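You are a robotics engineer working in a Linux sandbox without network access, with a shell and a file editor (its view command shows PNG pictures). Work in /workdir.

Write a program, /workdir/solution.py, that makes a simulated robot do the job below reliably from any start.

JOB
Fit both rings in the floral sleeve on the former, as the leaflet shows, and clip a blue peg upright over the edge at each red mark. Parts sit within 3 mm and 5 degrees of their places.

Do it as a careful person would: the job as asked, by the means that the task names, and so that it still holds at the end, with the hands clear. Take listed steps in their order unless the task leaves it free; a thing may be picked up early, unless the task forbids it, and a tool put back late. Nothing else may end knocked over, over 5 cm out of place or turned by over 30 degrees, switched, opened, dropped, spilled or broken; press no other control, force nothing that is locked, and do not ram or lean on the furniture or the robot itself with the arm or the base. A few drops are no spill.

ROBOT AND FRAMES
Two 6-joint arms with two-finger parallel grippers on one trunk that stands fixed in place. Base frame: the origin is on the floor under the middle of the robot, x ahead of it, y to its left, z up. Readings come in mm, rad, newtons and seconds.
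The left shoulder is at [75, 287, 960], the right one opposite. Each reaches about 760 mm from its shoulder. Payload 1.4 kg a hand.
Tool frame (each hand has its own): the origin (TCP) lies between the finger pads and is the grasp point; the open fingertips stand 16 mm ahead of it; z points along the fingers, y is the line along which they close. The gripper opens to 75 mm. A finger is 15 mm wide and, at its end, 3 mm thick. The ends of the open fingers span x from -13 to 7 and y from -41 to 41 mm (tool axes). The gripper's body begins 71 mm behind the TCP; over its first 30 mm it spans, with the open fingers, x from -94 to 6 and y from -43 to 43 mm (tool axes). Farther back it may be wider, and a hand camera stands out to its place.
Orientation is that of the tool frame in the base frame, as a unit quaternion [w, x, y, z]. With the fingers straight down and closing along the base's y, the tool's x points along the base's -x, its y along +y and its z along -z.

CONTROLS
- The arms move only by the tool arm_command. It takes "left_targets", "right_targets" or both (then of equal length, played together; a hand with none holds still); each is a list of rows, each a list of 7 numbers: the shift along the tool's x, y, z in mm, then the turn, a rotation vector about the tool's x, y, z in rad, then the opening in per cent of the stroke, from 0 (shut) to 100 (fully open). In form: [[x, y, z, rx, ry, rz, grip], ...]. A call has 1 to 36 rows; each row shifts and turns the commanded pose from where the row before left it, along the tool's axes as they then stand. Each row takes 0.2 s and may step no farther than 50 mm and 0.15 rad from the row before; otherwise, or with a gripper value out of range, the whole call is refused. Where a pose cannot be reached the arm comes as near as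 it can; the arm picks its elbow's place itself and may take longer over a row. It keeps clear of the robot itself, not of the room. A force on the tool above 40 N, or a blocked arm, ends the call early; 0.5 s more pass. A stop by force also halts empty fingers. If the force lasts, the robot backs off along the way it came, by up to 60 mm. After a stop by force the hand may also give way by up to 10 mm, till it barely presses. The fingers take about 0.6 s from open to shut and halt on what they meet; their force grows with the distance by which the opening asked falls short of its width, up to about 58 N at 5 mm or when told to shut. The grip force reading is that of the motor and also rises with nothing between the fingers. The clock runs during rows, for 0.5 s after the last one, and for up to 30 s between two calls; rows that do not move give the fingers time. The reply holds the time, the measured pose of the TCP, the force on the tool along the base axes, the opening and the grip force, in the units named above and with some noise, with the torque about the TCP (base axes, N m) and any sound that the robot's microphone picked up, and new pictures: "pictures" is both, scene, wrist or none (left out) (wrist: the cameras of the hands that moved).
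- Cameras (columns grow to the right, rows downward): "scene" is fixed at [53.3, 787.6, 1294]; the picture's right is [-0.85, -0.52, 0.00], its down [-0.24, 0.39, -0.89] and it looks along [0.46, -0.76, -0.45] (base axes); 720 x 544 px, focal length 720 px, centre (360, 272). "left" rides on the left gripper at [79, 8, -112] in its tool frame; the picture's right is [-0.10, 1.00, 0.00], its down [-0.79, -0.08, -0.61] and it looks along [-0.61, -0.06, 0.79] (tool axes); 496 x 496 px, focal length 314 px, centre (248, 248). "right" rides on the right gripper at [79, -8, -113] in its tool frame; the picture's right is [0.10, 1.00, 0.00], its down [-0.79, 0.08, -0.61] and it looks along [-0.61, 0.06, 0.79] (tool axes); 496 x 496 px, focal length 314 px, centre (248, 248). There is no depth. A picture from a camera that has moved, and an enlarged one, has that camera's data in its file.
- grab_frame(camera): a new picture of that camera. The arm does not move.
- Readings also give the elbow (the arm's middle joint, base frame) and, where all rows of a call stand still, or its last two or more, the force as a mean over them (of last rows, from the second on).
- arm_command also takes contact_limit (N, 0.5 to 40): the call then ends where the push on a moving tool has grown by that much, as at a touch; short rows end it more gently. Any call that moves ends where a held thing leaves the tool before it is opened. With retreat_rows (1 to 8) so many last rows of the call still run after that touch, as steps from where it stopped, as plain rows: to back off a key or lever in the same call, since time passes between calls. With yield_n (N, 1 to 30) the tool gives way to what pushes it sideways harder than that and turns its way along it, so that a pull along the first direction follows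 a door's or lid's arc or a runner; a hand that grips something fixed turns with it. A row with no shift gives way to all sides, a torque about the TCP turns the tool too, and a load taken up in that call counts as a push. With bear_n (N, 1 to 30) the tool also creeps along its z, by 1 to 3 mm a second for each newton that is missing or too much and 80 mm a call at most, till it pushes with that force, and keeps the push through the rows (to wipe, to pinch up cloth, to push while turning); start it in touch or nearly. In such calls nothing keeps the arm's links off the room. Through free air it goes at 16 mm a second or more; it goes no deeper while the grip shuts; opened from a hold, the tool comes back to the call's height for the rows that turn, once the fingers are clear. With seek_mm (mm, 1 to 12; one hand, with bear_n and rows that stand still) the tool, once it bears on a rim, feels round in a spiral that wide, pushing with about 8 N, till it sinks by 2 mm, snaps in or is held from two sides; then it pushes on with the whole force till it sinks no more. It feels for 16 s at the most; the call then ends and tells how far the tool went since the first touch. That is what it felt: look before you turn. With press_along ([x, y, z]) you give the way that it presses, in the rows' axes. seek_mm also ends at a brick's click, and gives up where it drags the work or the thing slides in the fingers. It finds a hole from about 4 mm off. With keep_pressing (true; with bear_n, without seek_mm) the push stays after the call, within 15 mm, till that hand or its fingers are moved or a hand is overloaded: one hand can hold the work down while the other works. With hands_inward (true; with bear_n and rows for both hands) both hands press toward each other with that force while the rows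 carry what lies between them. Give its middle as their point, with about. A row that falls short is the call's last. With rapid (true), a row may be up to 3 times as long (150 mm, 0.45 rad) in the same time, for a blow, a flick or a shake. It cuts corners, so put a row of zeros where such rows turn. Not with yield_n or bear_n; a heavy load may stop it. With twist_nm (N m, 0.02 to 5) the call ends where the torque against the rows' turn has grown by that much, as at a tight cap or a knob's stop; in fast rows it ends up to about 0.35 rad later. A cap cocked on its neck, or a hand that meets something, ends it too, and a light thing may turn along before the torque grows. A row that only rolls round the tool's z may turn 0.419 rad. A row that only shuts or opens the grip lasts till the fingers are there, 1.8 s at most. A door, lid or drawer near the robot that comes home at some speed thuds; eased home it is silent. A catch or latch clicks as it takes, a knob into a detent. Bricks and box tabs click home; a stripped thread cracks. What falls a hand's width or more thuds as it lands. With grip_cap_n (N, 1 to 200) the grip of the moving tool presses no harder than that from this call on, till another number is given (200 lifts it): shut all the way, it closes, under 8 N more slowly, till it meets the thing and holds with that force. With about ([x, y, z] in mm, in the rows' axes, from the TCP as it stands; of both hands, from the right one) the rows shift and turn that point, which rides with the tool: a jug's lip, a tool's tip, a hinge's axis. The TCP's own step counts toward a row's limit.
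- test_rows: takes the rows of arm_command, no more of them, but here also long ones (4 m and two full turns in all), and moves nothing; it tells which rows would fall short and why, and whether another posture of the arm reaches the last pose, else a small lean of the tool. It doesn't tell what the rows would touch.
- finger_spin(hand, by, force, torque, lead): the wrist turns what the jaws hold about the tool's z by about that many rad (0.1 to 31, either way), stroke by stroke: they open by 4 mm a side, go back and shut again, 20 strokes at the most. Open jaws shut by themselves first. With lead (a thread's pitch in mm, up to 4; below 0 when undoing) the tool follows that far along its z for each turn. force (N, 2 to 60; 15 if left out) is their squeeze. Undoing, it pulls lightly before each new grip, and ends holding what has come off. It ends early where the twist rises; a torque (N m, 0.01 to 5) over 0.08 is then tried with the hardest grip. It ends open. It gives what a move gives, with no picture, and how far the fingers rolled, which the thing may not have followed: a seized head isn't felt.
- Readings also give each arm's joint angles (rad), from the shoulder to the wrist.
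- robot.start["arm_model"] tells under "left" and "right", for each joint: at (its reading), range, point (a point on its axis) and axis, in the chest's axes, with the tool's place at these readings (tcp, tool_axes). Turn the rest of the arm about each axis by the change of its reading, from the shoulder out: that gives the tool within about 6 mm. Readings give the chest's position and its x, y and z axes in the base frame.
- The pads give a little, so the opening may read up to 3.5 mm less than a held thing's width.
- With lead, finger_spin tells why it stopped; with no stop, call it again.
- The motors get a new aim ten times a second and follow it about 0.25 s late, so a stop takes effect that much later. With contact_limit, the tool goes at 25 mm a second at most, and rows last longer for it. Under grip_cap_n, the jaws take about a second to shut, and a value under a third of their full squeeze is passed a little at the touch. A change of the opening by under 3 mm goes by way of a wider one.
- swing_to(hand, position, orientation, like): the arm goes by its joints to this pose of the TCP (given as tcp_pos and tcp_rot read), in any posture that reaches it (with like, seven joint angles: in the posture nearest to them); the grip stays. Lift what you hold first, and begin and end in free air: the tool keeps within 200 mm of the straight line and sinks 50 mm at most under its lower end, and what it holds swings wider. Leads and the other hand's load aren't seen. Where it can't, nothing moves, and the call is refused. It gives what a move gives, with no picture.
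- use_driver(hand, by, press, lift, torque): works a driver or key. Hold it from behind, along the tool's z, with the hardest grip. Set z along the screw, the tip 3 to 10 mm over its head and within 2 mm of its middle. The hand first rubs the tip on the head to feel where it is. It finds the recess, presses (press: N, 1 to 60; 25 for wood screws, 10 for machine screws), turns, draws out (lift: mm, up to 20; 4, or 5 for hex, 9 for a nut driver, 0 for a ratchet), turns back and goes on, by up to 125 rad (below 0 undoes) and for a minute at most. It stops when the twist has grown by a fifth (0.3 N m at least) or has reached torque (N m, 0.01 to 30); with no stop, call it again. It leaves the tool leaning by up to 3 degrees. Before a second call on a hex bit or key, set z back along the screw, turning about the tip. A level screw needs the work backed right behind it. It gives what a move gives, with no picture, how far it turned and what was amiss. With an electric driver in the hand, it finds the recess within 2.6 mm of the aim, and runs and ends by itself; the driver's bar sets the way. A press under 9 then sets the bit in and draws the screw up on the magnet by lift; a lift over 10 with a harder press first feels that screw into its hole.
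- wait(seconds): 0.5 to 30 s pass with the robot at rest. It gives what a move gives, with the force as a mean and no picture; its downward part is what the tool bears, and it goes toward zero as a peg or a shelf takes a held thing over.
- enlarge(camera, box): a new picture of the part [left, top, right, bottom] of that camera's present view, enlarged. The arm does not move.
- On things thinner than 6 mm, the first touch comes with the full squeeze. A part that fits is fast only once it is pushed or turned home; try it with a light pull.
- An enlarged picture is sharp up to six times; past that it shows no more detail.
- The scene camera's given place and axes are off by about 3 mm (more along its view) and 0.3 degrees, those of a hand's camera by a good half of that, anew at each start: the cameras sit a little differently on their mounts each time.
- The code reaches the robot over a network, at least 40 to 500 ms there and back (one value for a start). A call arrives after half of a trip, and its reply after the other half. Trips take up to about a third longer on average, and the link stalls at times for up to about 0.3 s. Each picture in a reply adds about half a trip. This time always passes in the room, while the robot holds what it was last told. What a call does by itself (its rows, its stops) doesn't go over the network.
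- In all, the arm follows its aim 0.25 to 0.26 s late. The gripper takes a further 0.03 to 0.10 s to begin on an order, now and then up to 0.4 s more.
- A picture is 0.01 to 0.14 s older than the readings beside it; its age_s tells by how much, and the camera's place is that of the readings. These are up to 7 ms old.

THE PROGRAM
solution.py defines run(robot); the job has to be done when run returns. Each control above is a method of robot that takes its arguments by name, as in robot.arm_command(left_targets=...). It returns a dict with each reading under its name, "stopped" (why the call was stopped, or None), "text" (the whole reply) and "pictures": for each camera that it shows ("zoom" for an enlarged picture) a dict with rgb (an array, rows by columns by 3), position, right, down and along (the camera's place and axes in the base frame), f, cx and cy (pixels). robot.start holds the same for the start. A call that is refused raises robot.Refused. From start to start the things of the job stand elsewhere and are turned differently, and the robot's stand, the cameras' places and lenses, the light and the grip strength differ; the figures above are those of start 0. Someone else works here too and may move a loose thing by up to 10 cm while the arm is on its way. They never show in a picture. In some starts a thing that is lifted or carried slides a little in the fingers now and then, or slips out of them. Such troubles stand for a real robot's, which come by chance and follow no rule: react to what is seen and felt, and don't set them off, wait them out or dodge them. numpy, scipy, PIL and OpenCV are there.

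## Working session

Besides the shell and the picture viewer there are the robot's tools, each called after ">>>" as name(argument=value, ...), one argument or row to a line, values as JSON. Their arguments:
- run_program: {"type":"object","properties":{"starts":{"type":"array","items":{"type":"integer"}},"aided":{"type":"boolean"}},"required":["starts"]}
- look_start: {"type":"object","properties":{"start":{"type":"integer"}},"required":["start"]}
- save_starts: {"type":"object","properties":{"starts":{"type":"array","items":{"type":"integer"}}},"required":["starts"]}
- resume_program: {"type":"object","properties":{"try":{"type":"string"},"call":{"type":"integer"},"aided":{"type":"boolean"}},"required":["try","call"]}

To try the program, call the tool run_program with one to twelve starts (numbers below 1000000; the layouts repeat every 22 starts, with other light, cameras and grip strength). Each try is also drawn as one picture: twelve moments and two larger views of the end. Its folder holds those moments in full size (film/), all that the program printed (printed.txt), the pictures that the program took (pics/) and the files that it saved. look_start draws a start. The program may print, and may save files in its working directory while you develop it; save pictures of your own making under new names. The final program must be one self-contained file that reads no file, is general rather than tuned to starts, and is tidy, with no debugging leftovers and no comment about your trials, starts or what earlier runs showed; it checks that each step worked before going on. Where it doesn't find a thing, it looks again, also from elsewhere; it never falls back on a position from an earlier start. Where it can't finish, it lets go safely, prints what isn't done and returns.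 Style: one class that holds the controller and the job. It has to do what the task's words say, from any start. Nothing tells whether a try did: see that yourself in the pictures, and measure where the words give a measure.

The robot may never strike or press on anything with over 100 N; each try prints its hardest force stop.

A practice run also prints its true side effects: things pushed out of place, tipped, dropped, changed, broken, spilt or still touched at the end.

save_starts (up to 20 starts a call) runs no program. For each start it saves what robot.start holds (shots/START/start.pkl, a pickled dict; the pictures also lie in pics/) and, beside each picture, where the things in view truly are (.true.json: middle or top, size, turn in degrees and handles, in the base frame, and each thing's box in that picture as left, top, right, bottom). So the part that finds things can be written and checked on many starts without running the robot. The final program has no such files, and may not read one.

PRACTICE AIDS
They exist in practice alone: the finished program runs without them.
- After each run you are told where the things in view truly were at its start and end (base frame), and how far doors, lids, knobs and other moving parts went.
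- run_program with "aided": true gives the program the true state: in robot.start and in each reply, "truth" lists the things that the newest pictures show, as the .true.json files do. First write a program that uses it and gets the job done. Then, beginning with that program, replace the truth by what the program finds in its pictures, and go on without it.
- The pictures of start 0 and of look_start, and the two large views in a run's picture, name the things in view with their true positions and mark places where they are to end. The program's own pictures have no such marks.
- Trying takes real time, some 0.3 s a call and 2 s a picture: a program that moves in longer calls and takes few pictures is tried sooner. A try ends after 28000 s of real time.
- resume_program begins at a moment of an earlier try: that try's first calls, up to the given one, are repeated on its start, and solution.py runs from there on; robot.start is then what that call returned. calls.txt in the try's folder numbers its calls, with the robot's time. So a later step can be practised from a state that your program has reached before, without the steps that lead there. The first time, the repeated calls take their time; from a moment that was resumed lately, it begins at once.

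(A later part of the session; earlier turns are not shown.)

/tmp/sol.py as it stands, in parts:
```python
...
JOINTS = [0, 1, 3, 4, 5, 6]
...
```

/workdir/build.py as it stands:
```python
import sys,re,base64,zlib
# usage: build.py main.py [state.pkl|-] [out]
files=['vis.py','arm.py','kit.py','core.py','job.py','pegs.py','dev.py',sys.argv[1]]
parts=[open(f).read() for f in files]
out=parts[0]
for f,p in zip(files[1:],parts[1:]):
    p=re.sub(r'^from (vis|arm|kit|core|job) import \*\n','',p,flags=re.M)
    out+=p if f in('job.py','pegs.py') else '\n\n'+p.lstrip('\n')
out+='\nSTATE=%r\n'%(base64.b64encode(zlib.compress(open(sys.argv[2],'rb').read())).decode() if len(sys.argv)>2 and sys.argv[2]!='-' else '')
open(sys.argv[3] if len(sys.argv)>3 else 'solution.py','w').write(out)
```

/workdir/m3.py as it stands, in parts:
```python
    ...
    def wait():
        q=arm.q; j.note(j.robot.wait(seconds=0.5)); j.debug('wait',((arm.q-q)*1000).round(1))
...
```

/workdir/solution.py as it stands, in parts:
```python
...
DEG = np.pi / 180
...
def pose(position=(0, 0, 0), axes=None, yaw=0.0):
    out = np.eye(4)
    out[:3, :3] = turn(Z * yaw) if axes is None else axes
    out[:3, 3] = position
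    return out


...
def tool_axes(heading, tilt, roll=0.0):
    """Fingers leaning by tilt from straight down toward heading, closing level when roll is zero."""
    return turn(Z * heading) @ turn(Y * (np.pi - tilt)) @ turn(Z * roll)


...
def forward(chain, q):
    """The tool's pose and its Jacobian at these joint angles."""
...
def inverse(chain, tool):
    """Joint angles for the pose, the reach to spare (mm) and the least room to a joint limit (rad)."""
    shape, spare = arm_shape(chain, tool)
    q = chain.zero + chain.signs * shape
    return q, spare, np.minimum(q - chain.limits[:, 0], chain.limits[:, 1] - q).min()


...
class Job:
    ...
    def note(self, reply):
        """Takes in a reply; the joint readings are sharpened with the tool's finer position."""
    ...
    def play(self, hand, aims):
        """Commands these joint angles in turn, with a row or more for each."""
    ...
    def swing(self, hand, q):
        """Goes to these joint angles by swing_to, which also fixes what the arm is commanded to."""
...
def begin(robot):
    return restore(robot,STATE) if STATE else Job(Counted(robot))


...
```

```bash
cd /workdir && head -50 exp3.py exp4.py m3.py m4.py m5.py fm2.py couple.py | cut -c1-220; head -30 runs/018_start0/calls.txt | cut -c1-250
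```

```text
==> exp3.py <==
def run(robot):
    j=Job(robot)
    t={x['name']:x for x in robot.start['truth']}
    j.board=pose(np.array(t['spoked ring']['centre'])*[1,1,0]+[5,240,752]); j.furnish()
    P=lambda p,hd,ti,ro=0: pose(p,tool_axes(hd*DEG,ti*DEG,ro*DEG))
    for h,y in(('left',330),('right',-300)): j.swing(h,inverse(j.arms[h].chain,pose([330,y,1020],tool_axes(0,15*DEG)))[0])
    h='right'; a=j.arms[h]
    v=j.snap(h); j.calibrate_camera(h,v); j.look(h,v)
    j.go(h,P([-30,-160,220],20,40)); j.look(h)
    j.go(h,P([200,-90,200],20,40)); j.look(h)
    for p in ([290,-30,40],[290,-110,40],[290,50,40]):
        j.snap(h,np.array(p),130)
    j.go(h,P([-130,-200,250],0,20))
    j.swing(h,inverse(j.arms[h].chain,pose([300,-480,1050],tool_axes(-20*DEG,15*DEG)))[0])
    h='left'; a=j.arms[h]
    v=j.snap(h); j.calibrate_camera(h,v); j.look(h,v)
    j.go(h,P([-175,50,230],-70,35)); j.look(h)
    j.go(h,P([-170,-30,150],-90,45)); j.look(h)
    j.go(h,P([-167,-80,110],-90,45)); j.look(h)
    j.snap(h,PEG_SLOTS[0],100); j.snap(h,PEG_SLOTS[0]+[0,0,-20],50);j.snap(h,PEG_SLOTS[0]+[0,0,15],50)
    print(j.tool(h)@a.mount)
    j.go(h,P([-185,-80,110],-70,45)); j.look(h)
    j.snap(h,PEG_SLOTS[0],100)
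    print(j.tool(h)@a.mount)

==> exp4.py <==
def run(robot):
    j=Job(robot)
    t={x['name']:x for x in robot.start['truth']}
    j.board=pose(np.array(t['spoked ring']['centre'])*[1,1,0]+[5,240,752]); j.furnish()
    j.world['sleeve']=thing(sleeve_solids(),pose([0,190,0]),doubt([1,1,0],0))
    P=lambda p,hd,ti,ro=0: pose(p,tool_axes(hd*DEG,ti*DEG,ro*DEG))
    for h,y in(('left',330),('right',-300)): j.swing(h,inverse(j.arms[h].chain,pose([330,y,1020],tool_axes(0,15*DEG)))[0])
    for h in HANDS:
        v=j.snap(h); j.calibrate_camera(h,v); j.look(h,v)
    j.go('left',P([-160,150,260],-40,25)); j.look('left')
    h='right'; a=j.arms[h]
    j.go(h,P([-100,-120,230],40,25)); j.look(h)
    def yaw(turned):
        f=j.world['former']; j.world['former']=moved(f,nudge(f.pose,np.r_[0,0,0,0,0,turned/2*DEG]),doubt([0.7,0.7,0],[0,0,abs(turned)/3+1]))
        j.look('left'); f=j.world['former']; print('former',f.pose[:3,3],yaw_of(f.pose)/DEG)
    def state(tag):
        p=j.tool(h); r=robot.wait(seconds=0.5); print(tag,p[:3,3],'hd %.1f'%(np.arctan2(p[1,2],p[0,2])/DEG),r[h+'_contact_force'],r[h+'_ft_torque'],r[h+'_grip_width'])
    def post(az,z): return P(42*spoke(az*DEG)+Z*z,az-180,30)
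    j.set_grip(h,40); j.go(h,post(240,170)); j.look(h); j.settle(h,post(240,160),spread(1,2),tries=3)
    j.go(h,post(240,118),pace=10); j.settle(h,post(240,118),spread(1,2),tries=3); state('free')
    j.set_grip(h,0,rest=5); state('held')
    for az in range(235,205,-5):
        j.go(h,post(az,118),pace=5); state(az); 
    yaw(-30)
    for z in (124,130,136,142,148):
        j.go(h,post(210,z),pace=5); state(z)
    j.go(h,post(210,118),pace=5); j.set_grip(h,40,rest=4); state('open'); j.go(h,post(210,190)); yaw(0)
    j.go(h,P([-130,-260,200],60,20))
    for k in range(4):
        for _ in range(5): robot.wait(seconds=30)
        r=robot.grab_frame(camera='scene'); print(r['time_s'],[(x['centre'],) for x in r['truth'] if x['name']=='blue peg'][:3],[x for x in r['truth'] if x['name']=='blue peg lever'][:1])

==> m3.py <==
K=np.array([80,80,80,10,10,10.])
def run(robot):
    j=begin(robot); j.verbose=True; h='right'; arm=j.arms[h]
    j.world['former']=thing(former_solids(),j.world['former'].pose,j.world['former'].doubt,j.world['former'].slack)
    del j.world['plain']
    axis=j.world['former'].pose[:3,3]
    def arc(t,n=2):
        first=pose(j.world['spoked'].pose[:3,3])@pinch(Z*3.0,42*DEG,t)
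        return [about(first[:3,3]*0+j.world['spoked'].pose[:3,3],Z*a)@first for a in np.linspace(0,-40*DEG,n)]
    tilt=j.least_tilt(h,arc); j.debug('tilt',tilt/DEG); path=arc(tilt,9)
    up=j.leaned(h,raised(path[0],40),path[0][:3,3]+40*Z)
    j.go(h,j.leaned(h,raised(path[0],30),path[0][:3,3]+30*Z))
    j.swing(h,arm.q)
    j.debug('swing e',(arm.aim-arm.q)*1000)
    def step(d,tag,rest=0):
        q=arm.q; j.send(h,[arm.aim+np.array(d)*1e-3],rest); j.debug(tag,np.array(d).round(1),'dq',((arm.q-q)*1000).round(1),'e',((arm.aim-arm.q)*1000).round(1))
    def wait():
        q=arm.q; j.note(j.robot.wait(seconds=0.5)); j.debug('wait',((arm.q-q)*1000).round(1))
    wait(); wait()
    for k in (0,1,2,3,4,5):
        d=np.eye(6)[k]
        step(d*25,'big'); wait()
        for _ in range(3): step(d*3,'small')
        step(-d*(2*FRICTION[k]*1000+5),'rev'); wait()
        for _ in range(2): step(-d*3,'small')
    j.go(h,raised(path[0],20)); j.look(h)
    j.settle(h,raised(path[0],20),spread([1.5,1.5,5],1.2),CORNER)
    j.rise(h,path[0][2,3]-j.tool(h)[2,3])
    j.settle(h,path[0],spread([1.5,1.5,1.5],1.2),CORNER,tries=2)
    j.set_grip(h,0); j.debug('grip',j.width(h)); save(j,'hub')
    def lead(q,P,T):
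        tool,J=forward(arm.chain,q); J=carry(tool[:3,:3]@CORNER)@J
        return (J[2]*-P/1000+J[5]*-T)/K
    def report(tag):
        r=j.note(j.robot.wait(seconds=0.5)); e=offset(j.tool(h),t0)
        j.debug(tag,'F',r[h+'_contact_force'],r[h+'_ft_torque'],'tool',e[:3],e[3:]/DEG,'e',((arm.aim-arm.q)*1000).round(1))
    q0=arm.q.copy(); t0=j.tool(h)
    report('P0')
    for P in (2,4,6):
        j.send(h,[q0+lead(q0,P,0)]*2); report(f'P{P}')
    j.look('left',Z*100,260)
    qs=np.array([j.solve(h,p)[0] for p in path]); qs=qs-qs[0]+q0
    for k in (2,4,6,8):
        before=j.tool(h)
        j.send(h,[q+lead(q,6,0.5) for q in np.linspace(qs[k-2],qs[k],6)[1:]]); report(f'turn{k}')
        turned=rotvec((j.tool(h)@inv(before))[:3,:3])[2]
        for name in j.shade():
            item=j.world[name]; j.world[name]=moved(item,about(axis,Z*turned*(0.5 if name=='former' else 1))@item.pose,doubt([1,1,1.5],[1,1,3*(name!='sleeve')]))
        j.look('left',Z*100,260)
        j.debug('former',j.world['former'].pose[:3,3],lean_of(j.world['former'].pose)/DEG,yaw_of(j.world['former'].pose)/DEG,yaw_of(j.world['spoked'].pose)/DEG)

==> m4.py <==
def run(robot):
    j=begin(robot); j.verbose=True
    j.world['former']=thing(former_solids(),j.world['former'].pose,j.world['former'].doubt,j.world['former'].slack)
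    del j.world['plain']; BASE_TOUCH['right'][0]=40*DEG
    j.go('right',raised(j.tool('right'),30))
    for k in range(3):
        if k==2: j.verbose=False
        away=j.roll_former(-40*DEG)
        j.go('left',*away['left'],j.vantage('left', Z * RIM, -8 * DEG, 400, 36 * DEG),now=False)
        j.go('right',*away['right'])
        j.find_turn('left',-40*DEG); save(j,'turn')

==> m5.py <==
def run(robot):
    j=begin(robot); j.verbose=False
    j.world['former']=thing(former_solids(),j.world['former'].pose,j.world['former'].doubt,j.world['former'].slack)
    del j.world['plain']; BASE_TOUCH['right'][0]=40*DEG
    def truth():
        r=j.robot.grab_frame(camera='scene'); t=r['truth']
        j.debug('TRUTH',[x for x in t if 'spoked' in str(x)])
    j.go('right',raised(j.tool('right'),25))
    mid={'left':90*DEG,'right':270*DEG}
    def off(h,a,out,back,up=0): return pose(spoke(mid[h]+a)*out+Z*up)@j.base_touch(h,mid[h]+a)@pose(-Z*back)
    a0=20*DEG
    for h in HANDS:
        j.arms[h].grip=0.0; j.go(h,*j.way_round(h),off(h,a0,25,60,90),off(h,a0,10,10,10),now=False)
    j.play()
    for h in HANDS: j.look(h); j.go(h,off(h,a0,5,0,-1.5),pace=10,now=False)
    j.play()
    for h in HANDS: j.settle(h,off(h,a0,5,0,-1.5),spread([4,4,1.5],3),CORNER,tries=2)
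    save(j,'atbase')
    def stage(seq):
        for h in HANDS:
            qs=[j.solve(h,off(h,a,0,0,-1.5))[0] for a,p,d in seq]
            fs=[-p*spoke(mid[h]+a)-d*spoke(mid[h]+a+np.pi/2) for a,p,d in seq]
            arm=j.arms[h]; keep=(arm.q,arm.aim)
            if h in last: arm.q,arm.aim=last[h]
            led=j.led(h,qs); arm.q,arm.aim=keep
            last[h]=(qs[-1],led[-1])
            j.line_up(h,led+[j.yielding(h,q,f) for q,f in zip(qs,fs)])
        j.play()
        for h in HANDS:
            tip=apply(j.tool(h),CORNER); a=bearing(tip); F=j.board[:3,:3].T@j.readings[h+'_contact_force']
            j.debug('  tip',h,round(seq[-1][0]/DEG),seq[-1][1:],'r',np.hypot(*tip[:2]),'az',wrap(a-mid[h])/DEG,'z',tip[2],'F r/t/z',np.array([F@spoke(a),F@spoke(a+np.pi/2),F[2]]),'e',((j.arms[h].aim-j.arms[h].q)*1000).ro
    last={}
    truth()
    stage([(a0,p,0) for p in (0,2,4,6,8,9,9)])
    for k in range(6):
        stage([(a0-(3*k+i)*1.5*DEG,9,1.3) for i in (1,2,3)])
        if k%2: truth()
    a=a0-27*DEG
    stage([(a,p,0) for p in (7,5,3,1,0)])
    truth()
    for h in HANDS: j.go(h,off(h,a,10,10,10),off(h,a,25,30,90),now=False)
    j.play()

==> fm2.py <==
exec(open('fm.py').read().split("r=fit(v,cam")[0])
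from scipy.optimize import least_squares
def circle(r,z):
    a=np.arange(0,360,2.)*DEG
    return Rec(kind='contour',tint=ANY,bounds=r*spoke(a)+Z*z,edges=np.c_[r*spoke(a)+Z*z,spoke(a+np.pi/2),0*spoke(a)])
views=[]
j8=state('runs/013_start4/state_8_survey.pkl')
for f,c in (('046_zoom',cam),('042_zoom',cam),('034_zoom',cam),('009_left',j8.camera('left'))):
    v=make_view(load(D+f+'.png')); views.append((v,c))
p.update(ledge=22,step=32,neck=124,notch=128,top=136,r2=65.5)
board=j.world['board']
names=['ledge','r','step','r2','neck','pr','pt','pw','notch','hw','top']
for it in range(4):
    rows=[];rhs=[];W=[]
    for k,(v,c) in enumerate(views):
        scr=[thing([drum(0,p['ledge']+3.5,73,drawn=False) ],np.eye(4))] if False else []
        F=thing(fs(p),np.eye(4),doubt([1,1,0],[0,0,1]))
        cc=Rec(pose=c.pose,doubt=doubt(3,0.5),screens=c.screens)
        r=fit(v,cc,[board,F],[j.world['sleeve']])
        e=r.edges; where,wt=edge_candidates(v,e,3.0)
        sc=wt*np.exp(-0.5*(where/1.5)**2); b=sc.argmax(1); d=where[np.arange(len(b)),b]; w=sc.max(1)
        R=np.einsum('ni,nij->nj',e.normal,pixel_rates(v,r.camera.pose,e,r.things))
        loc=apply(inv(r.things[1].pose),e.point); rad=np.hypot(loc[:,0],loc[:,1]); own=e.owner==1
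        out=unit(loc*[1,1,0]); a3=np.round(np.arctan2(loc[:,1],loc[:,0])/(120*DEG))*120*DEG
        ux,uy=spoke(a3),spoke(a3+np.pi/2); lx,ly=(loc*ux).sum(1),(loc*uy).sum(1)
        post=own&(rad<55); near=lambda a,b,t=0.05:np.abs(a-b)<t
        mv=dict(ledge=(own&near(loc[:,2],p['ledge'])&(rad>80))[:,None]*Z, r=(own&(rad>80))[:,None]*out,
          step=(own&near(loc[:,2],p['step']))[:,None]*Z, r2=(own&near(rad,p['r2']))[:,None]*out,
          neck=(post&near(loc[:,2],p['neck']))[:,None]*Z, pr=post[:,None]*ux, pt=post[:,None]*ux*((lx-p['pr'])/p['pt'])[:,None],
          pw=(post&near(np.abs(ly),p['pw']/2))[:,None]*uy*np.sign(ly)[:,None]/2)
        slope=post&(loc[:,2]>p['notch']-.01)&(np.abs(ly)<p['hw']+.01); s=np.clip(np.abs(ly)/p['hw'],0,1)
        mv['notch']=(slope*(1-s))[:,None]*Z; mv['top']=(slope*s+(post&~slope&near(loc[:,2],p['top'])))[:,None]*Z; mv['hw']=(slope*s*np.sign(ly))[:,None]*uy
        P=np.stack([(R[:,12:15]*mv[n]).sum(1) for n in names],1)
        w=w*~(own&near(rad,p['r1']))
        A=np.zeros((len(d),6*len(views)+3+len(names)))
        A[:,6*k:6*k+6]=R[:,:6]; A[:,-len(names)-3:-len(names)]=R[:,[12,13,17]]*0; A[:,-len(names):]=P
        rows.append(A*np.sqrt(w)[:,None]); rhs.append(d*np.sqrt(w))
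        print(k,round(r.score,3),r.things[1].share.round(2),r.things[1].pose[:3,3],end=' | ')
        if it==3 and k==0: Image.fromarray(draw(v,e,e.hit,2.4,True)).save('m1.png')
    A=np.concatenate(rows); b=np.concatenate(rhs)
    x=np.linalg.solve(A.T@A+1e-2*np.eye(A.shape[1]),A.T@b)
    for n,dx in zip(names,x[-len(names):]): p[n]+=dx
    print('\n',{k:round(float(v),2) for k,v in p.items()})

==> couple.py <==
from kit import *
import pickle,sys
np.set_printoptions(precision=1,suppress=True,linewidth=200)
st=pickle.load(open('shots/4/start.pkl','rb'))
ch={h:calibrate_chain(make_chain(st,h)) for h in ('left','right')}
print(ch['right'].limits, ch['right'].lengths, ch['right'].wrist, ch['right'].points[:2])
def dense(c,s,n=15):
    g=[np.linspace(-x/2,x/2,int(x/n)+2) for x in s]
    return np.array(list(product(*g)))+c
ribs=[((6.5,4,16),(6.5,8,-10)),((6.5,8,-10),(12,22,-58)),((-10,4,16),(-31,8,-10)),((-31,8,-10),(-66,22,-58))]
F=np.concatenate([np.linspace(a,b,7) for a,b in ribs]); F=np.r_[F,F*[1,-1,1]]
Bd=np.r_[dense((-44,0,-86),(100,86,30),25),dense((79,0,-112),(22,38,22),25),dense((40,0,-120),(80,20,16),25),
  [(-44,0,z)+38*spoke(k*np.pi/6) for k in range(12) for z in (-110,-135,-160,-185,-210)]]
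def boxgap(P,c,s): return np.linalg.norm((np.abs(P-c)-np.array(s)/2).clip(0),axis=1).min()
def clear(T,first):
    P=apply(T,np.r_[Bd,F[F[:,2]<-9]]); r=np.hypot(P[:,0],P[:,1]); z=P[:,2]
    a=np.maximum(r-76,z-133).min(); b=np.max([r-90,z-192,112-z],0).min(); c=z.min()
    d=min(boxgap(P,[-5,-240,7],[160,78,14]),boxgap(P,[-177,-260,20],[20,316,40]))
    y0=-136-31*first+5
    e=boxgap(P,[-177,(y0-390)/2,45],[22,y0+390,92])
    return np.array([a,b,c,d,e])
def place(h,az,head,tilt,roll):
    R=tool_axes(head,tilt,roll*(1 if h=='right' else -1)*SG)
    tip=F[F[:,2]>15]@R.T
    k=(tip@spoke(az)).argmin()
    p=88*spoke(az)-tip[k]*[1,1,0]+Z*(9.5-tip[:,2].min())
    return pose(p,R)
R=tool_axes(0,60*DEG,np.pi/2); SG=1 if R[1,0]>0 else -1
print('SG',SG)
for Fm in [(634,40),(684,-60),(634,-10),(534,-110),(634,-60),(584,-110),(684,40),(684,-110)]:
    B=pose([*Fm,752]); print(Fm)
    for a in (70,80,90,100,110,120):
        out=[]
        for h,mid,s in(('left',a,-1),('right',a+180,1)):
            best=None
            nat=bearing(apply(B,88*spoke(mid*DEG))-ch[h].points[0])
            for dh in range(-20,45,10):
              for roll in (30,45,60,75,90):
                for t in range(30,72,4):
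                    Ts=[place(h,(mid+d)*DEG,nat+s*dh*DEG,t*DEG,roll*DEG) for d in(20,-20)]
                    iv=[inverse(ch[h],B@T) for T in Ts]
                    sp=min(i[1] for i in iv); room=min(i[2] for i in iv)
                    if sp<5 or room<0.12: continue
                    c=np.min([clear(T,1) for T in Ts],0)
                    gam=min(s*wrap(nat+s*dh*DEG-(mid+d+90*s)*DEG) for d in (20,-20))/DEG
                    sc=min(sp/3,c.min(),12,gam+12)
                    if best is None or sc>best[0]: best=(round(sc,1),dh,t,roll,round(sp),round(gam),c.round().astype(int).tolist())
            out.append(best)
        print('  ',a,*out)
1 1.8 s swing_to
2 2.0 s grab_frame
3 3.8 s swing_to
4 4.1 s grab_frame
5 9.1 s swing_to
6 9.4 s grab_frame
7 13.9 s swing_to
8 14.2 s grab_frame
9 17.2 s arm_command
10 17.5 s grab_frame
11 20.6 s arm_command
12 20.9 s grab_frame
13 24.6 s arm_command
14 24.9 s grab_frame
15 27.5 s arm_command
16 27.8 s grab_frame
17 31.7 s arm_command
18 32.0 s grab_frame
19 33.9 s arm_command
20 34.3 s grab_frame
21 36.0 s arm_command
22 37.1 s arm_command
23 38.3 s arm_command
24 39.8 s arm_command
25 43.2 s arm_command
26 43.5 s grab_frame
27 45.0 s enlarge
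28 47.4 s arm_command
29 47.6 s grab_frame
30 48.9 s enlarge
```

```bash
cd /workdir && awk '$1==156||$1==219||$1==256' runs/018_start0/sends.txt | cut -d' ' -f1,11-16; cat > e5.py <<'EOF'
def run(robot):
    j=begin(robot); h='right'; arm=j.arms[h]
    q0=np.array(Q0)
    j.swing('left',inverse(j.arms['left'].chain,pose([330,330,1030],tool_axes(0,15*DEG)))[0])
    f=lambda v:' '.join(f'{x*1e3:5.1f}' for x in v)
    last=[arm.q]
    def log(tag):
        print(f'{tag:12s} sp{inverse(arm.chain,forward(arm.chain,arm.aim)[0])[1]:4.0f} | dq {f(arm.q-last[0])} | lead {f(arm.aim-arm.q)} | dz {(forward(arm.chain,arm.q)[0]-forward(arm.chain,last[0])[0])[2,3]:5.1f}'); last[0]=arm.q
    def rest():
        j.note(j.robot.wait(seconds=0.5)); log('  wait')
        j.play(h,[arm.aim]); log('  zero1')
        j.play(h,[arm.aim]*5); log('  zero5')
    def ramp(d,n,tag):
        a=arm.aim; j.play(h,[a+np.array(d)*1e-3*(k+1)/n for k in range(n)]); log(tag)
    j.swing(h,inverse(arm.chain,pose([330,-300,1030],tool_axes(0,15*DEG)))[0])
    j.swing(h,q0+np.array([0,0.05,0,0,0,0])); log('swing'); rest()
    for n in (4,10):
        ramp([0,0,-100,100,0,0],n,f'up {n}'); rest()
        ramp([0,0,100,-100,0,0],n,f'down {n}'); rest()
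    for n in (1,6):
        for s in (-1,1):
            ramp([0,s*40,0,0,0,0],n,f'j2 {s} {n}'); rest()
    for k in (1,2,3):
        for s in (-1,1):
            for i in range(7): ramp(np.eye(6)[k]*s*(7,7,5,5)[k],1,f'j{k+1} {s}')
EOF
python3 - <<'EOF'
import numpy as np
d=np.loadtxt('/workdir/runs/018_start0/sends.txt'); q=d[d[:,0]==156][0,10:16]
s=open('/workdir/e5.py').read(); open('/workdir/e5.py','w').write(f'Q0={q.tolist()}\n'+s)
EOF
cp solution.py solution_018.py; python3 build.py e5.py -
```

```text
156 0.67438 0.83596 0.99693 0.30204 1.57775 -0.0513
219 0.6391 0.85476 0.92289 0.43494 1.42799 -0.20773
256 0.68032 0.8237 1.04409 0.22326 1.60389 -0.04205
```

>>> run_program(
  starts=[0],
  aided=true,
)

```text
start 0: the program ran to its end; ended at 100 s after 80 calls; force stops 0; side effects: none; picture: runs/019_start0/film.png
truly, at the start (base frame, mm): plain ring middle [529.0, 385.0, 767.0], turned -90.0 degrees; floral sleeve middle [634.0, 230.0, 807.0], turned -90.0 degrees; spoked ring middle [629.0, -200.0, 773.0], turned -90.0 degrees; blue peg middle [462.0, -96.0, 806.0], turned 0.0 degrees; blue peg middle [462.0, -127.0, 806.0], turned 0.0 degrees; blue peg middle [462.0, -158.0, 806.0], turned 0.0 degrees; blue peg middle [462.0, -189.0, 806.0], turned 0.0 degrees; blue peg middle [462.0, -220.0, 806.0], turned 0.0 degrees; blue peg middle [462.0, -251.0, 806.0], turned 0.0 degrees; blue peg middle [462.0, -282.0, 806.0], turned 0.0 degrees; blue peg middle [462.0, -313.0, 806.0], turned 0.0 degrees; blue peg middle [462.0, -344.0, 806.0], turned 0.0 degrees; blue peg lever middle [454.0, -344.0, 803.0], turned to 9.7 degrees (shut 0.0, open 15.0); blue peg lever middle [454.0, -313.0, 803.0], turned to 9.7 degrees (shut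 0.0, open 15.0); blue peg lever middle [454.0, -282.0, 803.0], turned to 9.7 degrees (shut 0.0, open 15.0); blue peg lever middle [454.0, -251.0, 803.0], turned to 9.7 degrees (shut 0.0, open 15.0)
truly, at the end (base frame, mm): plain ring middle [529.0, 385.0, 767.0], turned -90.0 degrees; floral sleeve middle [634.0, 230.0, 807.0], turned -90.0 degrees; spoked ring middle [629.0, -200.0, 773.0], turned -90.0 degrees; blue peg middle [462.0, -96.0, 806.0], turned 0.0 degrees; blue peg middle [462.0, -127.0, 806.0], turned 0.0 degrees; blue peg middle [462.0, -158.0, 806.0], turned 0.0 degrees; blue peg middle [462.0, -189.0, 806.0], turned 0.0 degrees; blue peg middle [462.0, -220.0, 806.0], turned 0.0 degrees; blue peg middle [462.0, -251.0, 806.0], turned 0.0 degrees; blue peg middle [462.0, -282.0, 806.0], turned 0.0 degrees; blue peg middle [462.0, -313.0, 806.0], turned 0.0 degrees; blue peg middle [462.0, -344.0, 806.0], turned 0.0 degrees; shade former middle [634.0, 40.0, 820.0], turned -90.0 degrees; pegging board middle [579.0, 40.0, 766.0], turned -90.0 degrees; blue peg lever middle [454.0, -96.0, 803.0], turned to 9.7 degrees (shut 0.0, open 15.0); blue peg lever middle [454.0, -127.0, 803.0], turned to 9.7 degrees (shut 0.0, open 15.0)
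truly, parts that move: blue peg lever turns from 0 (shut) to 15 (open) degrees: 9.7 at the start, 9.7 to 9.7 on the way, 9.7 at the end; blue peg lever turns from 0 (shut) to 15 (open) degrees: 9.7 at the start, 9.7 to 9.7 on the way, 9.7 at the end; blue peg lever turns from 0 (shut) to 15 (open) degrees: 9.7 at the start, 9.7 to 9.7 on the way, 9.7 at the end; blue peg lever turns from 0 (shut) to 15 (open) degrees: 9.7 at the start, 9.7 to 9.7 on the way, 9.7 at the end; blue peg lever turns from 0 (shut) to 15 (open) degrees: 9.7 at the start, 9.7 to 9.7 on the way, 9.7 at the end; blue peg lever turns from 0 (shut) to 15 (open) degrees: 9.7 at the start, 9.7 to 9.7 on the way, 9.7 at the end
   0.0  -3.7   0.4  -0.4  -0.5 | lead  -1.0   6.0  -1.6  -2.5  -2.9  -2.0 | dz   1.5
j3 1         sp  34 | dq   1.4  -0.1   5.1  -7.3   1.0   0.3 | lead  -2.5   6.1  -1.7   4.9  -3.9  -2.4 | dz  -0.8
j3 1         sp  34 | dq  -2.0   1.1   3.3   0.8  -0.5   0.0 | lead  -0.4   5.0  -0.1   4.1  -3.4  -2.4 | dz  -2.3
j3 1         sp  35 | dq   1.3   1.2   6.7  -3.1  -0.0  -0.1 | lead  -1.8   3.9  -1.7   7.2  -3.3  -2.2 | dz  -3.0
j3 1         sp  35 | dq  -1.6  -0.8   0.4  10.0  -0.1   0.2 | lead  -0.1   4.7   2.9  -2.8  -3.2  -2.4 | dz  -1.4
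j3 1         sp  35 | dq   0.3   1.3  -2.1   0.3   0.1  -0.4 | lead  -0.4   3.4   9.9  -3.1  -3.3  -2.0 | dz   0.0
j3 1         sp  36 | dq  -0.9   0.1   4.1   2.0  -0.5   0.2 | lead   0.4   3.3  10.8  -5.2  -2.8  -2.2 | dz  -2.2
j3 1         sp  36 | dq   0.4   0.7  12.3  -6.8   0.5   0.2 | lead  -0.0   2.6   3.5   1.6  -3.3  -2.4 | dz  -4.5
j4 -1        sp  36 | dq   1.0  -0.8   1.6  -0.2   0.0  -0.3 | lead  -1.0   3.3   2.0  -3.2  -3.3  -2.2 | dz  -0.2
j4 -1        sp  36 | dq  -0.3   0.4   0.0  -0.2   0.0  -0.1 | lead  -0.7   2.9   1.9  -8.1  -3.3  -2.1 | dz  -0.2
j4 -1        sp  36 | dq   0.1   0.7  -1.6 -10.1  -0.2   0.0 | lead  -0.8   2.3   3.5  -3.0  -3.1  -2.1 | dz   2.0
j4 -1        sp  36 | dq   0.1  -0.4   1.4  -0.5  -0.0   0.0 | lead  -0.9   2.7   2.1  -7.5  -3.1  -2.2 | dz  -0.2
j4 -1        sp  36 | dq  -0.0   0.2  -1.1  -6.1   0.5   0.1 | lead  -0.9   2.5   3.2  -6.4  -3.6  -2.2 | dz   1.4
j4 -1        sp  36 | dq   0.2  -0.5   1.3  -0.3  -0.1   0.1 | lead  -1.1   3.0   1.9 -11.1  -3.4  -2.3 | dz  -0.2
j4 -1        sp  36 | dq  -0.4   0.3  -1.6  -4.9  -0.1  -0.4 | lead  -0.7   2.7   3.5 -11.2  -3.3  -1.9 | dz   1.4
j4 1         sp  36 | dq   0.2   0.9  -0.1  -1.6  -0.0   0.0 | lead  -0.9   1.8   3.7  -4.6  -3.3  -2.0 | dz  -0.2
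j4 1         sp  36 | dq   0.1  -1.4   0.1   7.7   0.2   0.3 | lead  -1.0   3.2   3.6  -7.3  -3.6  -2.2 | dz  -0.5
j4 1         sp  36 | dq  -0.5   0.7  -2.0  -1.3  -0.3  -0.1 | lead  -0.5   2.5   5.7  -1.0  -3.3  -2.1 | dz   0.7
j4 1         sp  36 | dq  -0.1  -0.1   0.1   0.1   0.0  -0.0 | lead  -0.4   2.5   5.6   3.9  -3.3  -2.1 | dz  -0.0
j4 1         sp  36 | dq  -0.8   1.1   1.7  10.1  -0.5   0.2 | lead   0.4   1.4   3.9  -1.2  -2.8  -2.2 | dz  -3.2
j4 1         sp  36 | dq   1.1  -0.6  -1.5   2.0   0.5  -0.0 | lead  -0.7   2.1   5.4   1.8  -3.3  -2.2 | dz   0.7
j4 1         sp  36 | dq   1.8  -1.5  -2.1  13.5   0.2   0.2 | lead  -2.5   3.5   7.5  -6.7  -3.5  -2.4 | dz  -0.5
```

```bash
cd /workdir; cat runs/019_start0/printed.txt
```

```text
swing        sp  36 | dq 1309.0 797.3 -724.3 -1021.0   2.1 578.2 | lead  -7.6   8.1 -27.8  11.3  -5.3  -2.4 | dz -48.6
  wait       sp  36 | dq  -6.0   1.0 -23.4   6.1  -0.2   0.2 | lead  -1.6   7.1  -4.4   5.3  -5.1  -2.6 | dz   8.2
  zero1      sp  36 | dq  -0.0   0.6  -1.2   0.5   0.0   0.0 | lead  -1.6   6.5  -3.2   4.7  -5.1  -2.6 | dz   0.0
  zero5      sp  36 | dq  -0.1  -0.0  -0.1  -0.2  -0.0  -0.2 | lead  -1.5   6.5  -3.0   4.9  -5.0  -2.5 | dz   0.1
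up 4         sp  28 | dq  -0.3  -3.3 -102.8 100.8  -0.1  -0.2 | lead  -1.2   9.8  -0.3   4.1  -5.0  -2.2 | dz  28.3
  wait       sp  28 | dq   0.1   0.9  -0.6  -0.2   0.0   0.0 | lead  -1.3   8.9   0.3   4.3  -5.0  -2.2 | dz  -0.3
  zero1      sp  28 | dq  -0.0   0.6  -1.2   0.5   0.0   0.0 | lead  -1.3   8.3   1.6   3.7  -5.0  -2.2 | dz   0.1
  zero5      sp  28 | dq  -0.1   0.1  -0.1  -0.1   0.0  -0.0 | lead  -1.2   8.2   1.6   3.8  -5.0  -2.2 | dz   0.0
down 4       sp  36 | dq  -0.3   9.9  88.0 -81.7   0.2   0.1 | lead  -0.9  -1.7  13.7 -14.5  -5.2  -2.3 | dz -29.5
  wait       sp  36 | dq  -0.0   0.1  -0.5   1.4  -0.0   0.0 | lead  -0.9  -1.8  14.2 -15.9  -5.2  -2.3 | dz  -0.1
  zero1      sp  36 | dq   0.0   0.0   0.0   0.0   0.0   0.0 | lead  -0.9  -1.8  14.2 -15.9  -5.2  -2.3 | dz   0.0
  zero5      sp  36 | dq  -0.1   0.1   0.6  -1.3   0.0  -0.0 | lead  -0.8  -1.9  13.5 -14.5  -5.2  -2.3 | dz  -0.1
up 10        sp  28 | dq   0.5  -7.8 -74.1  76.6  -0.1  -0.2 | lead  -1.3   6.0 -12.4   8.9  -5.1  -2.1 | dz  23.2
  wait       sp  28 | dq   0.0  -0.1  -0.0   0.0   0.0  -0.0 | lead  -1.3   6.1 -12.3   8.9  -5.1  -2.1 | dz   0.1
  zero1      sp  28 | dq   0.0   0.0   0.0   0.0   0.0   0.0 | lead  -1.3   6.1 -12.3   8.9  -5.1  -2.1 | dz   0.0
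  zero5      sp  28 | dq   0.0   0.0  -0.2  -0.2  -0.0   0.0 | lead  -1.3   6.0 -12.1   9.0  -5.1  -2.1 | dz   0.1
down 10      sp  36 | dq   0.2   8.5  81.0 -82.0  -0.5   0.2 | lead  -1.5  -2.5   6.9  -8.9  -4.6  -2.3 | dz -25.6
  wait       sp  36 | dq  -0.0   0.1   0.0  -0.0  -0.0   0.0 | lead  -1.5  -2.6   6.8  -8.9  -4.6  -2.3 | dz  -0.1
  zero1      sp  36 | dq   0.1  -0.1   0.1   0.1  -0.0   0.0 | lead  -1.6  -2.5   6.7  -9.0  -4.6  -2.3 | dz  -0.0
  zero5      sp  36 | dq  -0.1   0.1   0.1   0.1   0.0  -0.0 | lead  -1.5  -2.6   6.6  -9.1  -4.6  -2.3 | dz  -0.1
j2 -1 1      sp  36 | dq  -0.4 -20.4   6.3  -7.1   0.6   1.8 | lead  -1.0 -22.2   0.3  -2.0  -5.2  -4.1 | dz  11.4
  wait       sp  36 | dq   0.1  -0.9   0.4  -0.2   0.1  -0.0 | lead  -1.2 -21.3  -0.0  -1.8  -5.3  -4.1 | dz   0.4
  zero1      sp  36 | dq   0.0  -0.1  -0.0   0.0   0.0  -0.0 | lead  -1.2 -21.1   0.0  -1.8  -5.3  -4.1 | dz   0.1
  zero5      sp  36 | dq  -0.1  -0.5  -0.1   0.2   0.0  -0.0 | lead  -1.1 -20.6   0.1  -2.0  -5.3  -4.0 | dz   0.3
j2 1 1       sp  36 | dq   1.6   3.8  -1.5  -1.5  -2.0  -1.6 | lead  -2.7  15.5   1.6  -0.5  -3.3  -2.5 | dz  -1.5
  wait       sp  36 | dq  -1.3   3.5  -0.2  -0.4  -0.4   0.1 | lead  -1.4  12.0   1.8  -0.1  -2.9  -2.6 | dz  -2.0
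  zero1      sp  36 | dq   0.0   0.0   0.0   0.0   0.0   0.0 | lead  -1.4  12.0   1.8  -0.1  -2.9  -2.6 | dz   0.0
  zero5      sp  36 | dq  -0.1   0.2  -0.0  -0.1   0.0  -0.0 | lead  -1.4  11.8   1.9   0.1  -2.9  -2.6 | dz  -0.1
j2 -1 6      sp  36 | dq   0.5  -1.1  -4.8  10.3   0.4  -0.3 | lead  -1.9 -27.0   6.7 -10.3  -3.3  -2.2 | dz   1.0
  wait       sp  36 | dq  -0.4  -0.7  -4.4   1.8  -0.2  -0.3 | lead  -1.5 -26.4  11.0 -12.1  -3.1  -1.9 | dz   2.0
  zero1      sp  36 | dq   1.7  -0.0  -1.5  -1.5   1.6   0.2 | lead  -3.1 -26.3  12.5 -10.6  -4.8  -2.1 | dz   0.9
  zero5      sp  36 | dq  -1.3  -1.3  -0.3  -1.6  -1.2   0.0 | lead  -1.8 -25.1  12.8  -8.9  -3.6  -2.2 | dz   1.2
j2 1 6       sp  36 | dq  -2.5   3.0  11.2 -10.7  -1.5  -0.0 | lead   0.7  11.9   1.5   1.7  -2.1  -2.1 | dz  -4.8
  wait       sp  36 | dq   0.3  -0.5   0.2   0.0   0.5   0.3 | lead   0.4  12.4   1.4   1.7  -2.6  -2.4 | dz   0.2
  zero1      sp  36 | dq  -0.0  -0.0  -0.0  -0.0  -0.5  -0.2 | lead   0.4  12.4   1.4   1.7  -2.1  -2.2 | dz   0.0
  zero5      sp  36 | dq  -0.1   0.4  -0.2   0.0   0.0  -0.0 | lead   0.5  12.0   1.5   1.7  -2.1  -2.2 | dz  -0.2
j2 -1        sp  36 | dq   1.1  -0.2  -0.6   1.5   1.3  -0.1 | lead  -0.6   5.2   2.1   0.2  -3.4  -2.1 | dz   0.1
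j2 -1        sp  36 | dq  -0.7   0.1   3.4  -3.6  -1.0  -0.1 | lead   0.2  -1.9  -1.3   3.9  -2.5  -2.0 | dz  -0.9
j2 -1        sp  36 | dq   0.7  -1.2  -1.5   1.6   0.5   0.1 | lead  -0.5  -7.7   0.2   2.3  -3.0  -2.1 | dz   1.1
j2 -1        sp  36 | dq   0.8  -1.3   1.6   5.3   0.1  -0.0 | lead  -1.3 -13.4  -1.4  -3.1  -3.1  -2.1 | dz  -0.8
j2 -1        sp  36 | dq  -0.3  -2.1   2.0  -6.7  -0.2  -0.3 | lead  -0.9 -18.2  -3.4   3.7  -2.9  -1.8 | dz   1.7
j2 -1        sp  36 | dq  -0.7  -3.0  -0.3   5.6   0.6   0.3 | lead  -0.3 -22.3  -3.1  -1.9  -3.4  -2.1 | dz   1.0
j2 -1        sp  36 | dq   2.1  -5.9  -4.7   3.2   1.8  -0.0 | lead  -2.4 -23.4   1.6  -5.1  -5.2  -2.0 | dz   5.1
j2 1         sp  36 | dq  -1.3   0.8   4.3  -7.4  -2.2  -0.2 | lead  -1.0 -17.2  -2.7   2.3  -3.0  -1.9 | dz  -1.1
j2 1         sp  36 | dq  -0.7  -0.5   2.5   0.1   0.5   0.3 | lead  -0.3  -9.7  -5.3   2.2  -3.5  -2.2 | dz  -0.8
j2 1         sp  36 | dq   0.3   0.9  -0.6  -0.1  -0.0   0.1 | lead  -0.6  -3.6  -4.7   2.4  -3.5  -2.2 | dz  -0.3
j2 1         sp  36 | dq   0.6  -0.1  -0.0   4.2   0.0  -0.2 | lead  -1.2   3.5  -4.7  -1.8  -3.5  -2.0 | dz  -0.6
j2 1         sp  36 | dq  -0.4   4.7 -13.8   5.3  -0.6   0.1 | lead  -0.8   5.8   9.2  -7.1  -2.8  -2.1 | dz   2.1
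j2 1         sp  36 | dq   0.3   1.5   0.6  -6.9   0.3   0.2 | lead  -1.1  11.4   8.6  -0.2  -3.1  -2.3 | dz   0.0
j2 1         sp  36 | dq  -0.2   8.7   3.0   1.9  -0.2   0.2 | lead  -0.8   9.7   5.5  -2.1  -2.9  -2.5 | dz  -7.1
j3 -1        sp  36 | dq   0.5  -0.2  -1.2   0.0  -0.0   0.1 | lead  -1.3   9.9   1.8  -2.1  -2.9  -2.6 | dz   0.6
j3 -1        sp  35 | dq  -0.1   1.8  -9.3   6.6   0.1  -0.2 | lead  -1.3   8.1   6.1  -8.7  -3.0  -2.3 | dz   1.7
j3 -1        sp  35 | dq   0.7   0.2  -0.2  -7.2   0.3  -0.1 | lead  -2.0   7.9   1.3  -1.5  -3.3  -2.2 | dz   1.2
j3 -1        sp  35 | dq  -1.4   1.8 -10.5   5.3  -0.0  -0.0 | lead  -0.6   6.1   6.8  -6.9  -3.3  -2.1 | dz   2.4
j3 -1        sp  34 | dq   0.6   0.6  -3.2  -6.7  -0.1  -0.2 | lead  -1.2   5.5   5.0  -0.1  -3.1  -1.9 | dz   2.2
j3 -1        sp  34 | dq  -0.1  -0.6   0.3   2.0   0.2   0.6 | lead  -1.0   6.1  -0.3  -2.1  -3.3  -2.5 | dz  -0.1
j3 -1        sp  33 | dq  -0.0   0.0  -3.7   0.4  -0.4  -0.5 | lead  -1.0   6.0  -1.6  -2.5  -2.9  -2.0 | dz   1.5
j3 1         sp  34 | dq   1.4  -0.1   5.1  -7.3   1.0   0.3 | lead  -2.5   6.1  -1.7   4.9  -3.9  -2.4 | dz  -0.8
j3 1         sp  34 | dq  -2.0   1.1   3.3   0.8  -0.5   0.0 | lead  -0.4   5.0  -0.1   4.1  -3.4  -2.4 | dz  -2.3
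j3 1         sp  35 | dq   1.3   1.2   6.7  -3.1  -0.0  -0.1 | lead  -1.8   3.9  -1.7   7.2  -3.3  -2.2 | dz  -3.0
j3 1         sp  35 | dq  -1.6  -0.8   0.4  10.0  -0.1   0.2 | lead  -0.1   4.7   2.9  -2.8  -3.2  -2.4 | dz  -1.4
j3 1         sp  35 | dq   0.3   1.3  -2.1   0.3   0.1  -0.4 | lead  -0.4   3.4   9.9  -3.1  -3.3  -2.0 | dz   0.0
j3 1         sp  36 | dq  -0.9   0.1   4.1   2.0  -0.5   0.2 | lead   0.4   3.3  10.8  -5.2  -2.8  -2.2 | dz  -2.2
j3 1         sp  36 | dq   0.4   0.7  12.3  -6.8   0.5   0.2 | lead  -0.0   2.6   3.5   1.6  -3.3  -2.4 | dz  -4.5
j4 -1        sp  36 | dq   1.0  -0.8   1.6  -0.2   0.0  -0.3 | lead  -1.0   3.3   2.0  -3.2  -3.3  -2.2 | dz  -0.2
j4 -1        sp  36 | dq  -0.3   0.4   0.0  -0.2   0.0  -0.1 | lead  -0.7   2.9   1.9  -8.1  -3.3  -2.1 | dz  -0.2
j4 -1        sp  36 | dq   0.1   0.7  -1.6 -10.1  -0.2   0.0 | lead  -0.8   2.3   3.5  -3.0  -3.1  -2.1 | dz   2.0
j4 -1        sp  36 | dq   0.1  -0.4   1.4  -0.5  -0.0   0.0 | lead  -0.9   2.7   2.1  -7.5  -3.1  -2.2 | dz  -0.2
j4 -1        sp  36 | dq  -0.0   0.2  -1.1  -6.1   0.5   0.1 | lead  -0.9   2.5   3.2  -6.4  -3.6  -2.2 | dz   1.4
j4 -1        sp  36 | dq   0.2  -0.5   1.3  -0.3  -0.1   0.1 | lead  -1.1   3.0   1.9 -11.1  -3.4  -2.3 | dz  -0.2
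j4 -1        sp  36 | dq  -0.4   0.3  -1.6  -4.9  -0.1  -0.4 | lead  -0.7   2.7   3.5 -11.2  -3.3  -1.9 | dz   1.4
j4 1         sp  36 | dq   0.2   0.9  -0.1  -1.6  -0.0   0.0 | lead  -0.9   1.8   3.7  -4.6  -3.3  -2.0 | dz  -0.2
j4 1         sp  36 | dq   0.1  -1.4   0.1   7.7   0.2   0.3 | lead  -1.0   3.2   3.6  -7.3  -3.6  -2.2 | dz  -0.5
j4 1         sp  36 | dq  -0.5   0.7  -2.0  -1.3  -0.3  -0.1 | lead  -0.5   2.5   5.7  -1.0  -3.3  -2.1 | dz   0.7
j4 1         sp  36 | dq  -0.1  -0.1   0.1   0.1   0.0  -0.0 | lead  -0.4   2.5   5.6   3.9  -3.3  -2.1 | dz  -0.0
j4 1         sp  36 | dq  -0.8   1.1   1.7  10.1  -0.5   0.2 | lead   0.4   1.4   3.9  -1.2  -2.8  -2.2 | dz  -3.2
j4 1         sp  36 | dq   1.1  -0.6  -1.5   2.0   0.5  -0.0 | lead  -0.7   2.1   5.4   1.8  -3.3  -2.2 | dz   0.7
j4 1         sp  36 | dq   1.8  -1.5  -2.1  13.5   0.2   0.2 | lead  -2.5   3.5   7.5  -6.7  -3.5  -2.4 | dz  -0.5
```

```bash
cd /workdir && cat > e5.py <<'EOF'
Q0=[0.67438,0.83596,0.99693,0.30204,1.57775,-0.0513]
def run(robot):
    j=begin(robot); h='right'; arm=j.arms[h]
    q0=np.array(Q0)
    j.swing('left',inverse(j.arms['left'].chain,pose([330,330,1030],tool_axes(0,15*DEG)))[0])
    f=lambda v:' '.join(f'{x*1e3:5.1f}' for x in v)
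    last=[arm.q]
    out=open('e.txt','w')
    def log(tag):
        raw=np.array(j.readings[h+'_joint angles'])[JOINTS]
        print(f'{tag:10s} t{j.readings["time_s"]:5.1f}| dq {f(arm.q-last[0])} | lead {f(arm.aim-arm.q)} | raw {f(raw-arm.q)} | dz {(forward(arm.chain,arm.q)[0]-forward(arm.chain,last[0])[0])[2,3]:5.1f}',j.readings[h+'_contact_force'],file=out); last[0]=arm.q
    def wait(n):
        for _ in range(n): j.note(j.robot.wait(seconds=0.5)); log('  wait')
    def ramp(d,n,tag):
        a=arm.aim; j.play(h,[a+np.array(d)*1e-3*(k+1)/n for k in range(n)]); log(tag)
    j.swing(h,inverse(arm.chain,pose([330,-300,1030],tool_axes(0,15*DEG)))[0])
    j.swing(h,q0+np.array([0,-0.05,0,0,0,0])); log('swing'); wait(3)
    print(j.readings['text'],file=out)
    for i in range(4): ramp([0,0.02,0,0,0,0],1,'tiny')
    for i in range(3): ramp([0,0,0,0,0,5],1,'j6')
    ramp([0,-40,0,0,0,0],6,'j2 -40/6'); wait(8)
    ramp([0,18,0,0,0,0],3,'centre'); wait(3)
    for i in range(3): ramp([0,0.02,0,0,0,0],1,'tiny')
    for s in (1,-1,1,-1): ramp([0,s*6,0,0,0,0],1,f'j2 {s*6}'); wait(2)
    for s in (1,1,1,1,-1,-1,-1,-1): ramp([0,0,0,s*8,0,0],1,f'j4 {s*8}'); wait(1)
    for s in (1,1,1,1,-1,-1,-1,-1): ramp([0,0,s*6,0,0,0],1,f'j3 {s*6}'); wait(1)
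    for s in (1,1,1,1,-1,-1,-1,-1): ramp([0,0,s*6,0,0,0],4,f'j3 {s*6}/4')
    out.close()
EOF
python3 build.py e5.py -
```

```text
(no output)
```

>>> run_program(
  starts=[0],
  aided=true,
)

```text
start 0: the program ran to its end; ended at 101 s after 81 calls; force stops 0; side effects: none; picture: runs/020_start0/film.png
truly, at the start (base frame, mm): plain ring middle [529.0, 385.0, 767.0], turned -90.0 degrees; floral sleeve middle [634.0, 230.0, 807.0], turned -90.0 degrees; spoked ring middle [629.0, -200.0, 773.0], turned -90.0 degrees; blue peg middle [462.0, -96.0, 806.0], turned 0.0 degrees; blue peg middle [462.0, -127.0, 806.0], turned 0.0 degrees; blue peg middle [462.0, -158.0, 806.0], turned 0.0 degrees; blue peg middle [462.0, -189.0, 806.0], turned 0.0 degrees; blue peg middle [462.0, -220.0, 806.0], turned 0.0 degrees; blue peg middle [462.0, -251.0, 806.0], turned 0.0 degrees; blue peg middle [462.0, -282.0, 806.0], turned 0.0 degrees; blue peg middle [462.0, -313.0, 806.0], turned 0.0 degrees; blue peg middle [462.0, -344.0, 806.0], turned 0.0 degrees; blue peg lever middle [454.0, -344.0, 803.0], turned to 9.7 degrees (shut 0.0, open 15.0); blue peg lever middle [454.0, -313.0, 803.0], turned to 9.7 degrees (shut 0.0, open 15.0); blue peg lever middle [454.0, -282.0, 803.0], turned to 9.7 degrees (shut 0.0, open 15.0); blue peg lever middle [454.0, -251.0, 803.0], turned to 9.7 degrees (shut 0.0, open 15.0)
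truly, at the end (base frame, mm): plain ring middle [529.0, 385.0, 767.0], turned -90.0 degrees; floral sleeve middle [634.0, 230.0, 807.0], turned -90.0 degrees; spoked ring middle [629.0, -200.0, 773.0], turned -90.0 degrees; blue peg middle [462.0, -96.0, 806.0], turned 0.0 degrees; blue peg middle [462.0, -127.0, 806.0], turned 0.0 degrees; blue peg middle [462.0, -158.0, 806.0], turned 0.0 degrees; blue peg middle [462.0, -189.0, 806.0], turned 0.0 degrees; blue peg middle [462.0, -220.0, 806.0], turned 0.0 degrees; blue peg middle [462.0, -251.0, 806.0], turned 0.0 degrees; blue peg middle [462.0, -282.0, 806.0], turned 0.0 degrees; blue peg middle [462.0, -313.0, 806.0], turned 0.0 degrees; blue peg middle [462.0, -344.0, 806.0], turned 0.0 degrees; shade former middle [634.0, 40.0, 820.0], turned -90.0 degrees; pegging board middle [579.0, 40.0, 766.0], turned -90.0 degrees; blue peg lever middle [454.0, -96.0, 803.0], turned to 9.7 degrees (shut 0.0, open 15.0); blue peg lever middle [454.0, -127.0, 803.0], turned to 9.7 degrees (shut 0.0, open 15.0)
truly, parts that move: blue peg lever turns from 0 (shut) to 15 (open) degrees: 9.7 at the start, 9.7 to 9.7 on the way, 9.7 at the end; blue peg lever turns from 0 (shut) to 15 (open) degrees: 9.7 at the start, 9.7 to 9.7 on the way, 9.7 at the end; blue peg lever turns from 0 (shut) to 15 (open) degrees: 9.7 at the start, 9.7 to 9.7 on the way, 9.7 at the end; blue peg lever turns from 0 (shut) to 15 (open) degrees: 9.7 at the start, 9.7 to 9.7 on the way, 9.7 at the end; blue peg lever turns from 0 (shut) to 15 (open) degrees: 9.7 at the start, 9.7 to 9.7 on the way, 9.7 at the end; blue peg lever turns from 0 (shut) to 15 (open) degrees: 9.7 at the start, 9.7 to 9.7 on the way, 9.7 at the end
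```

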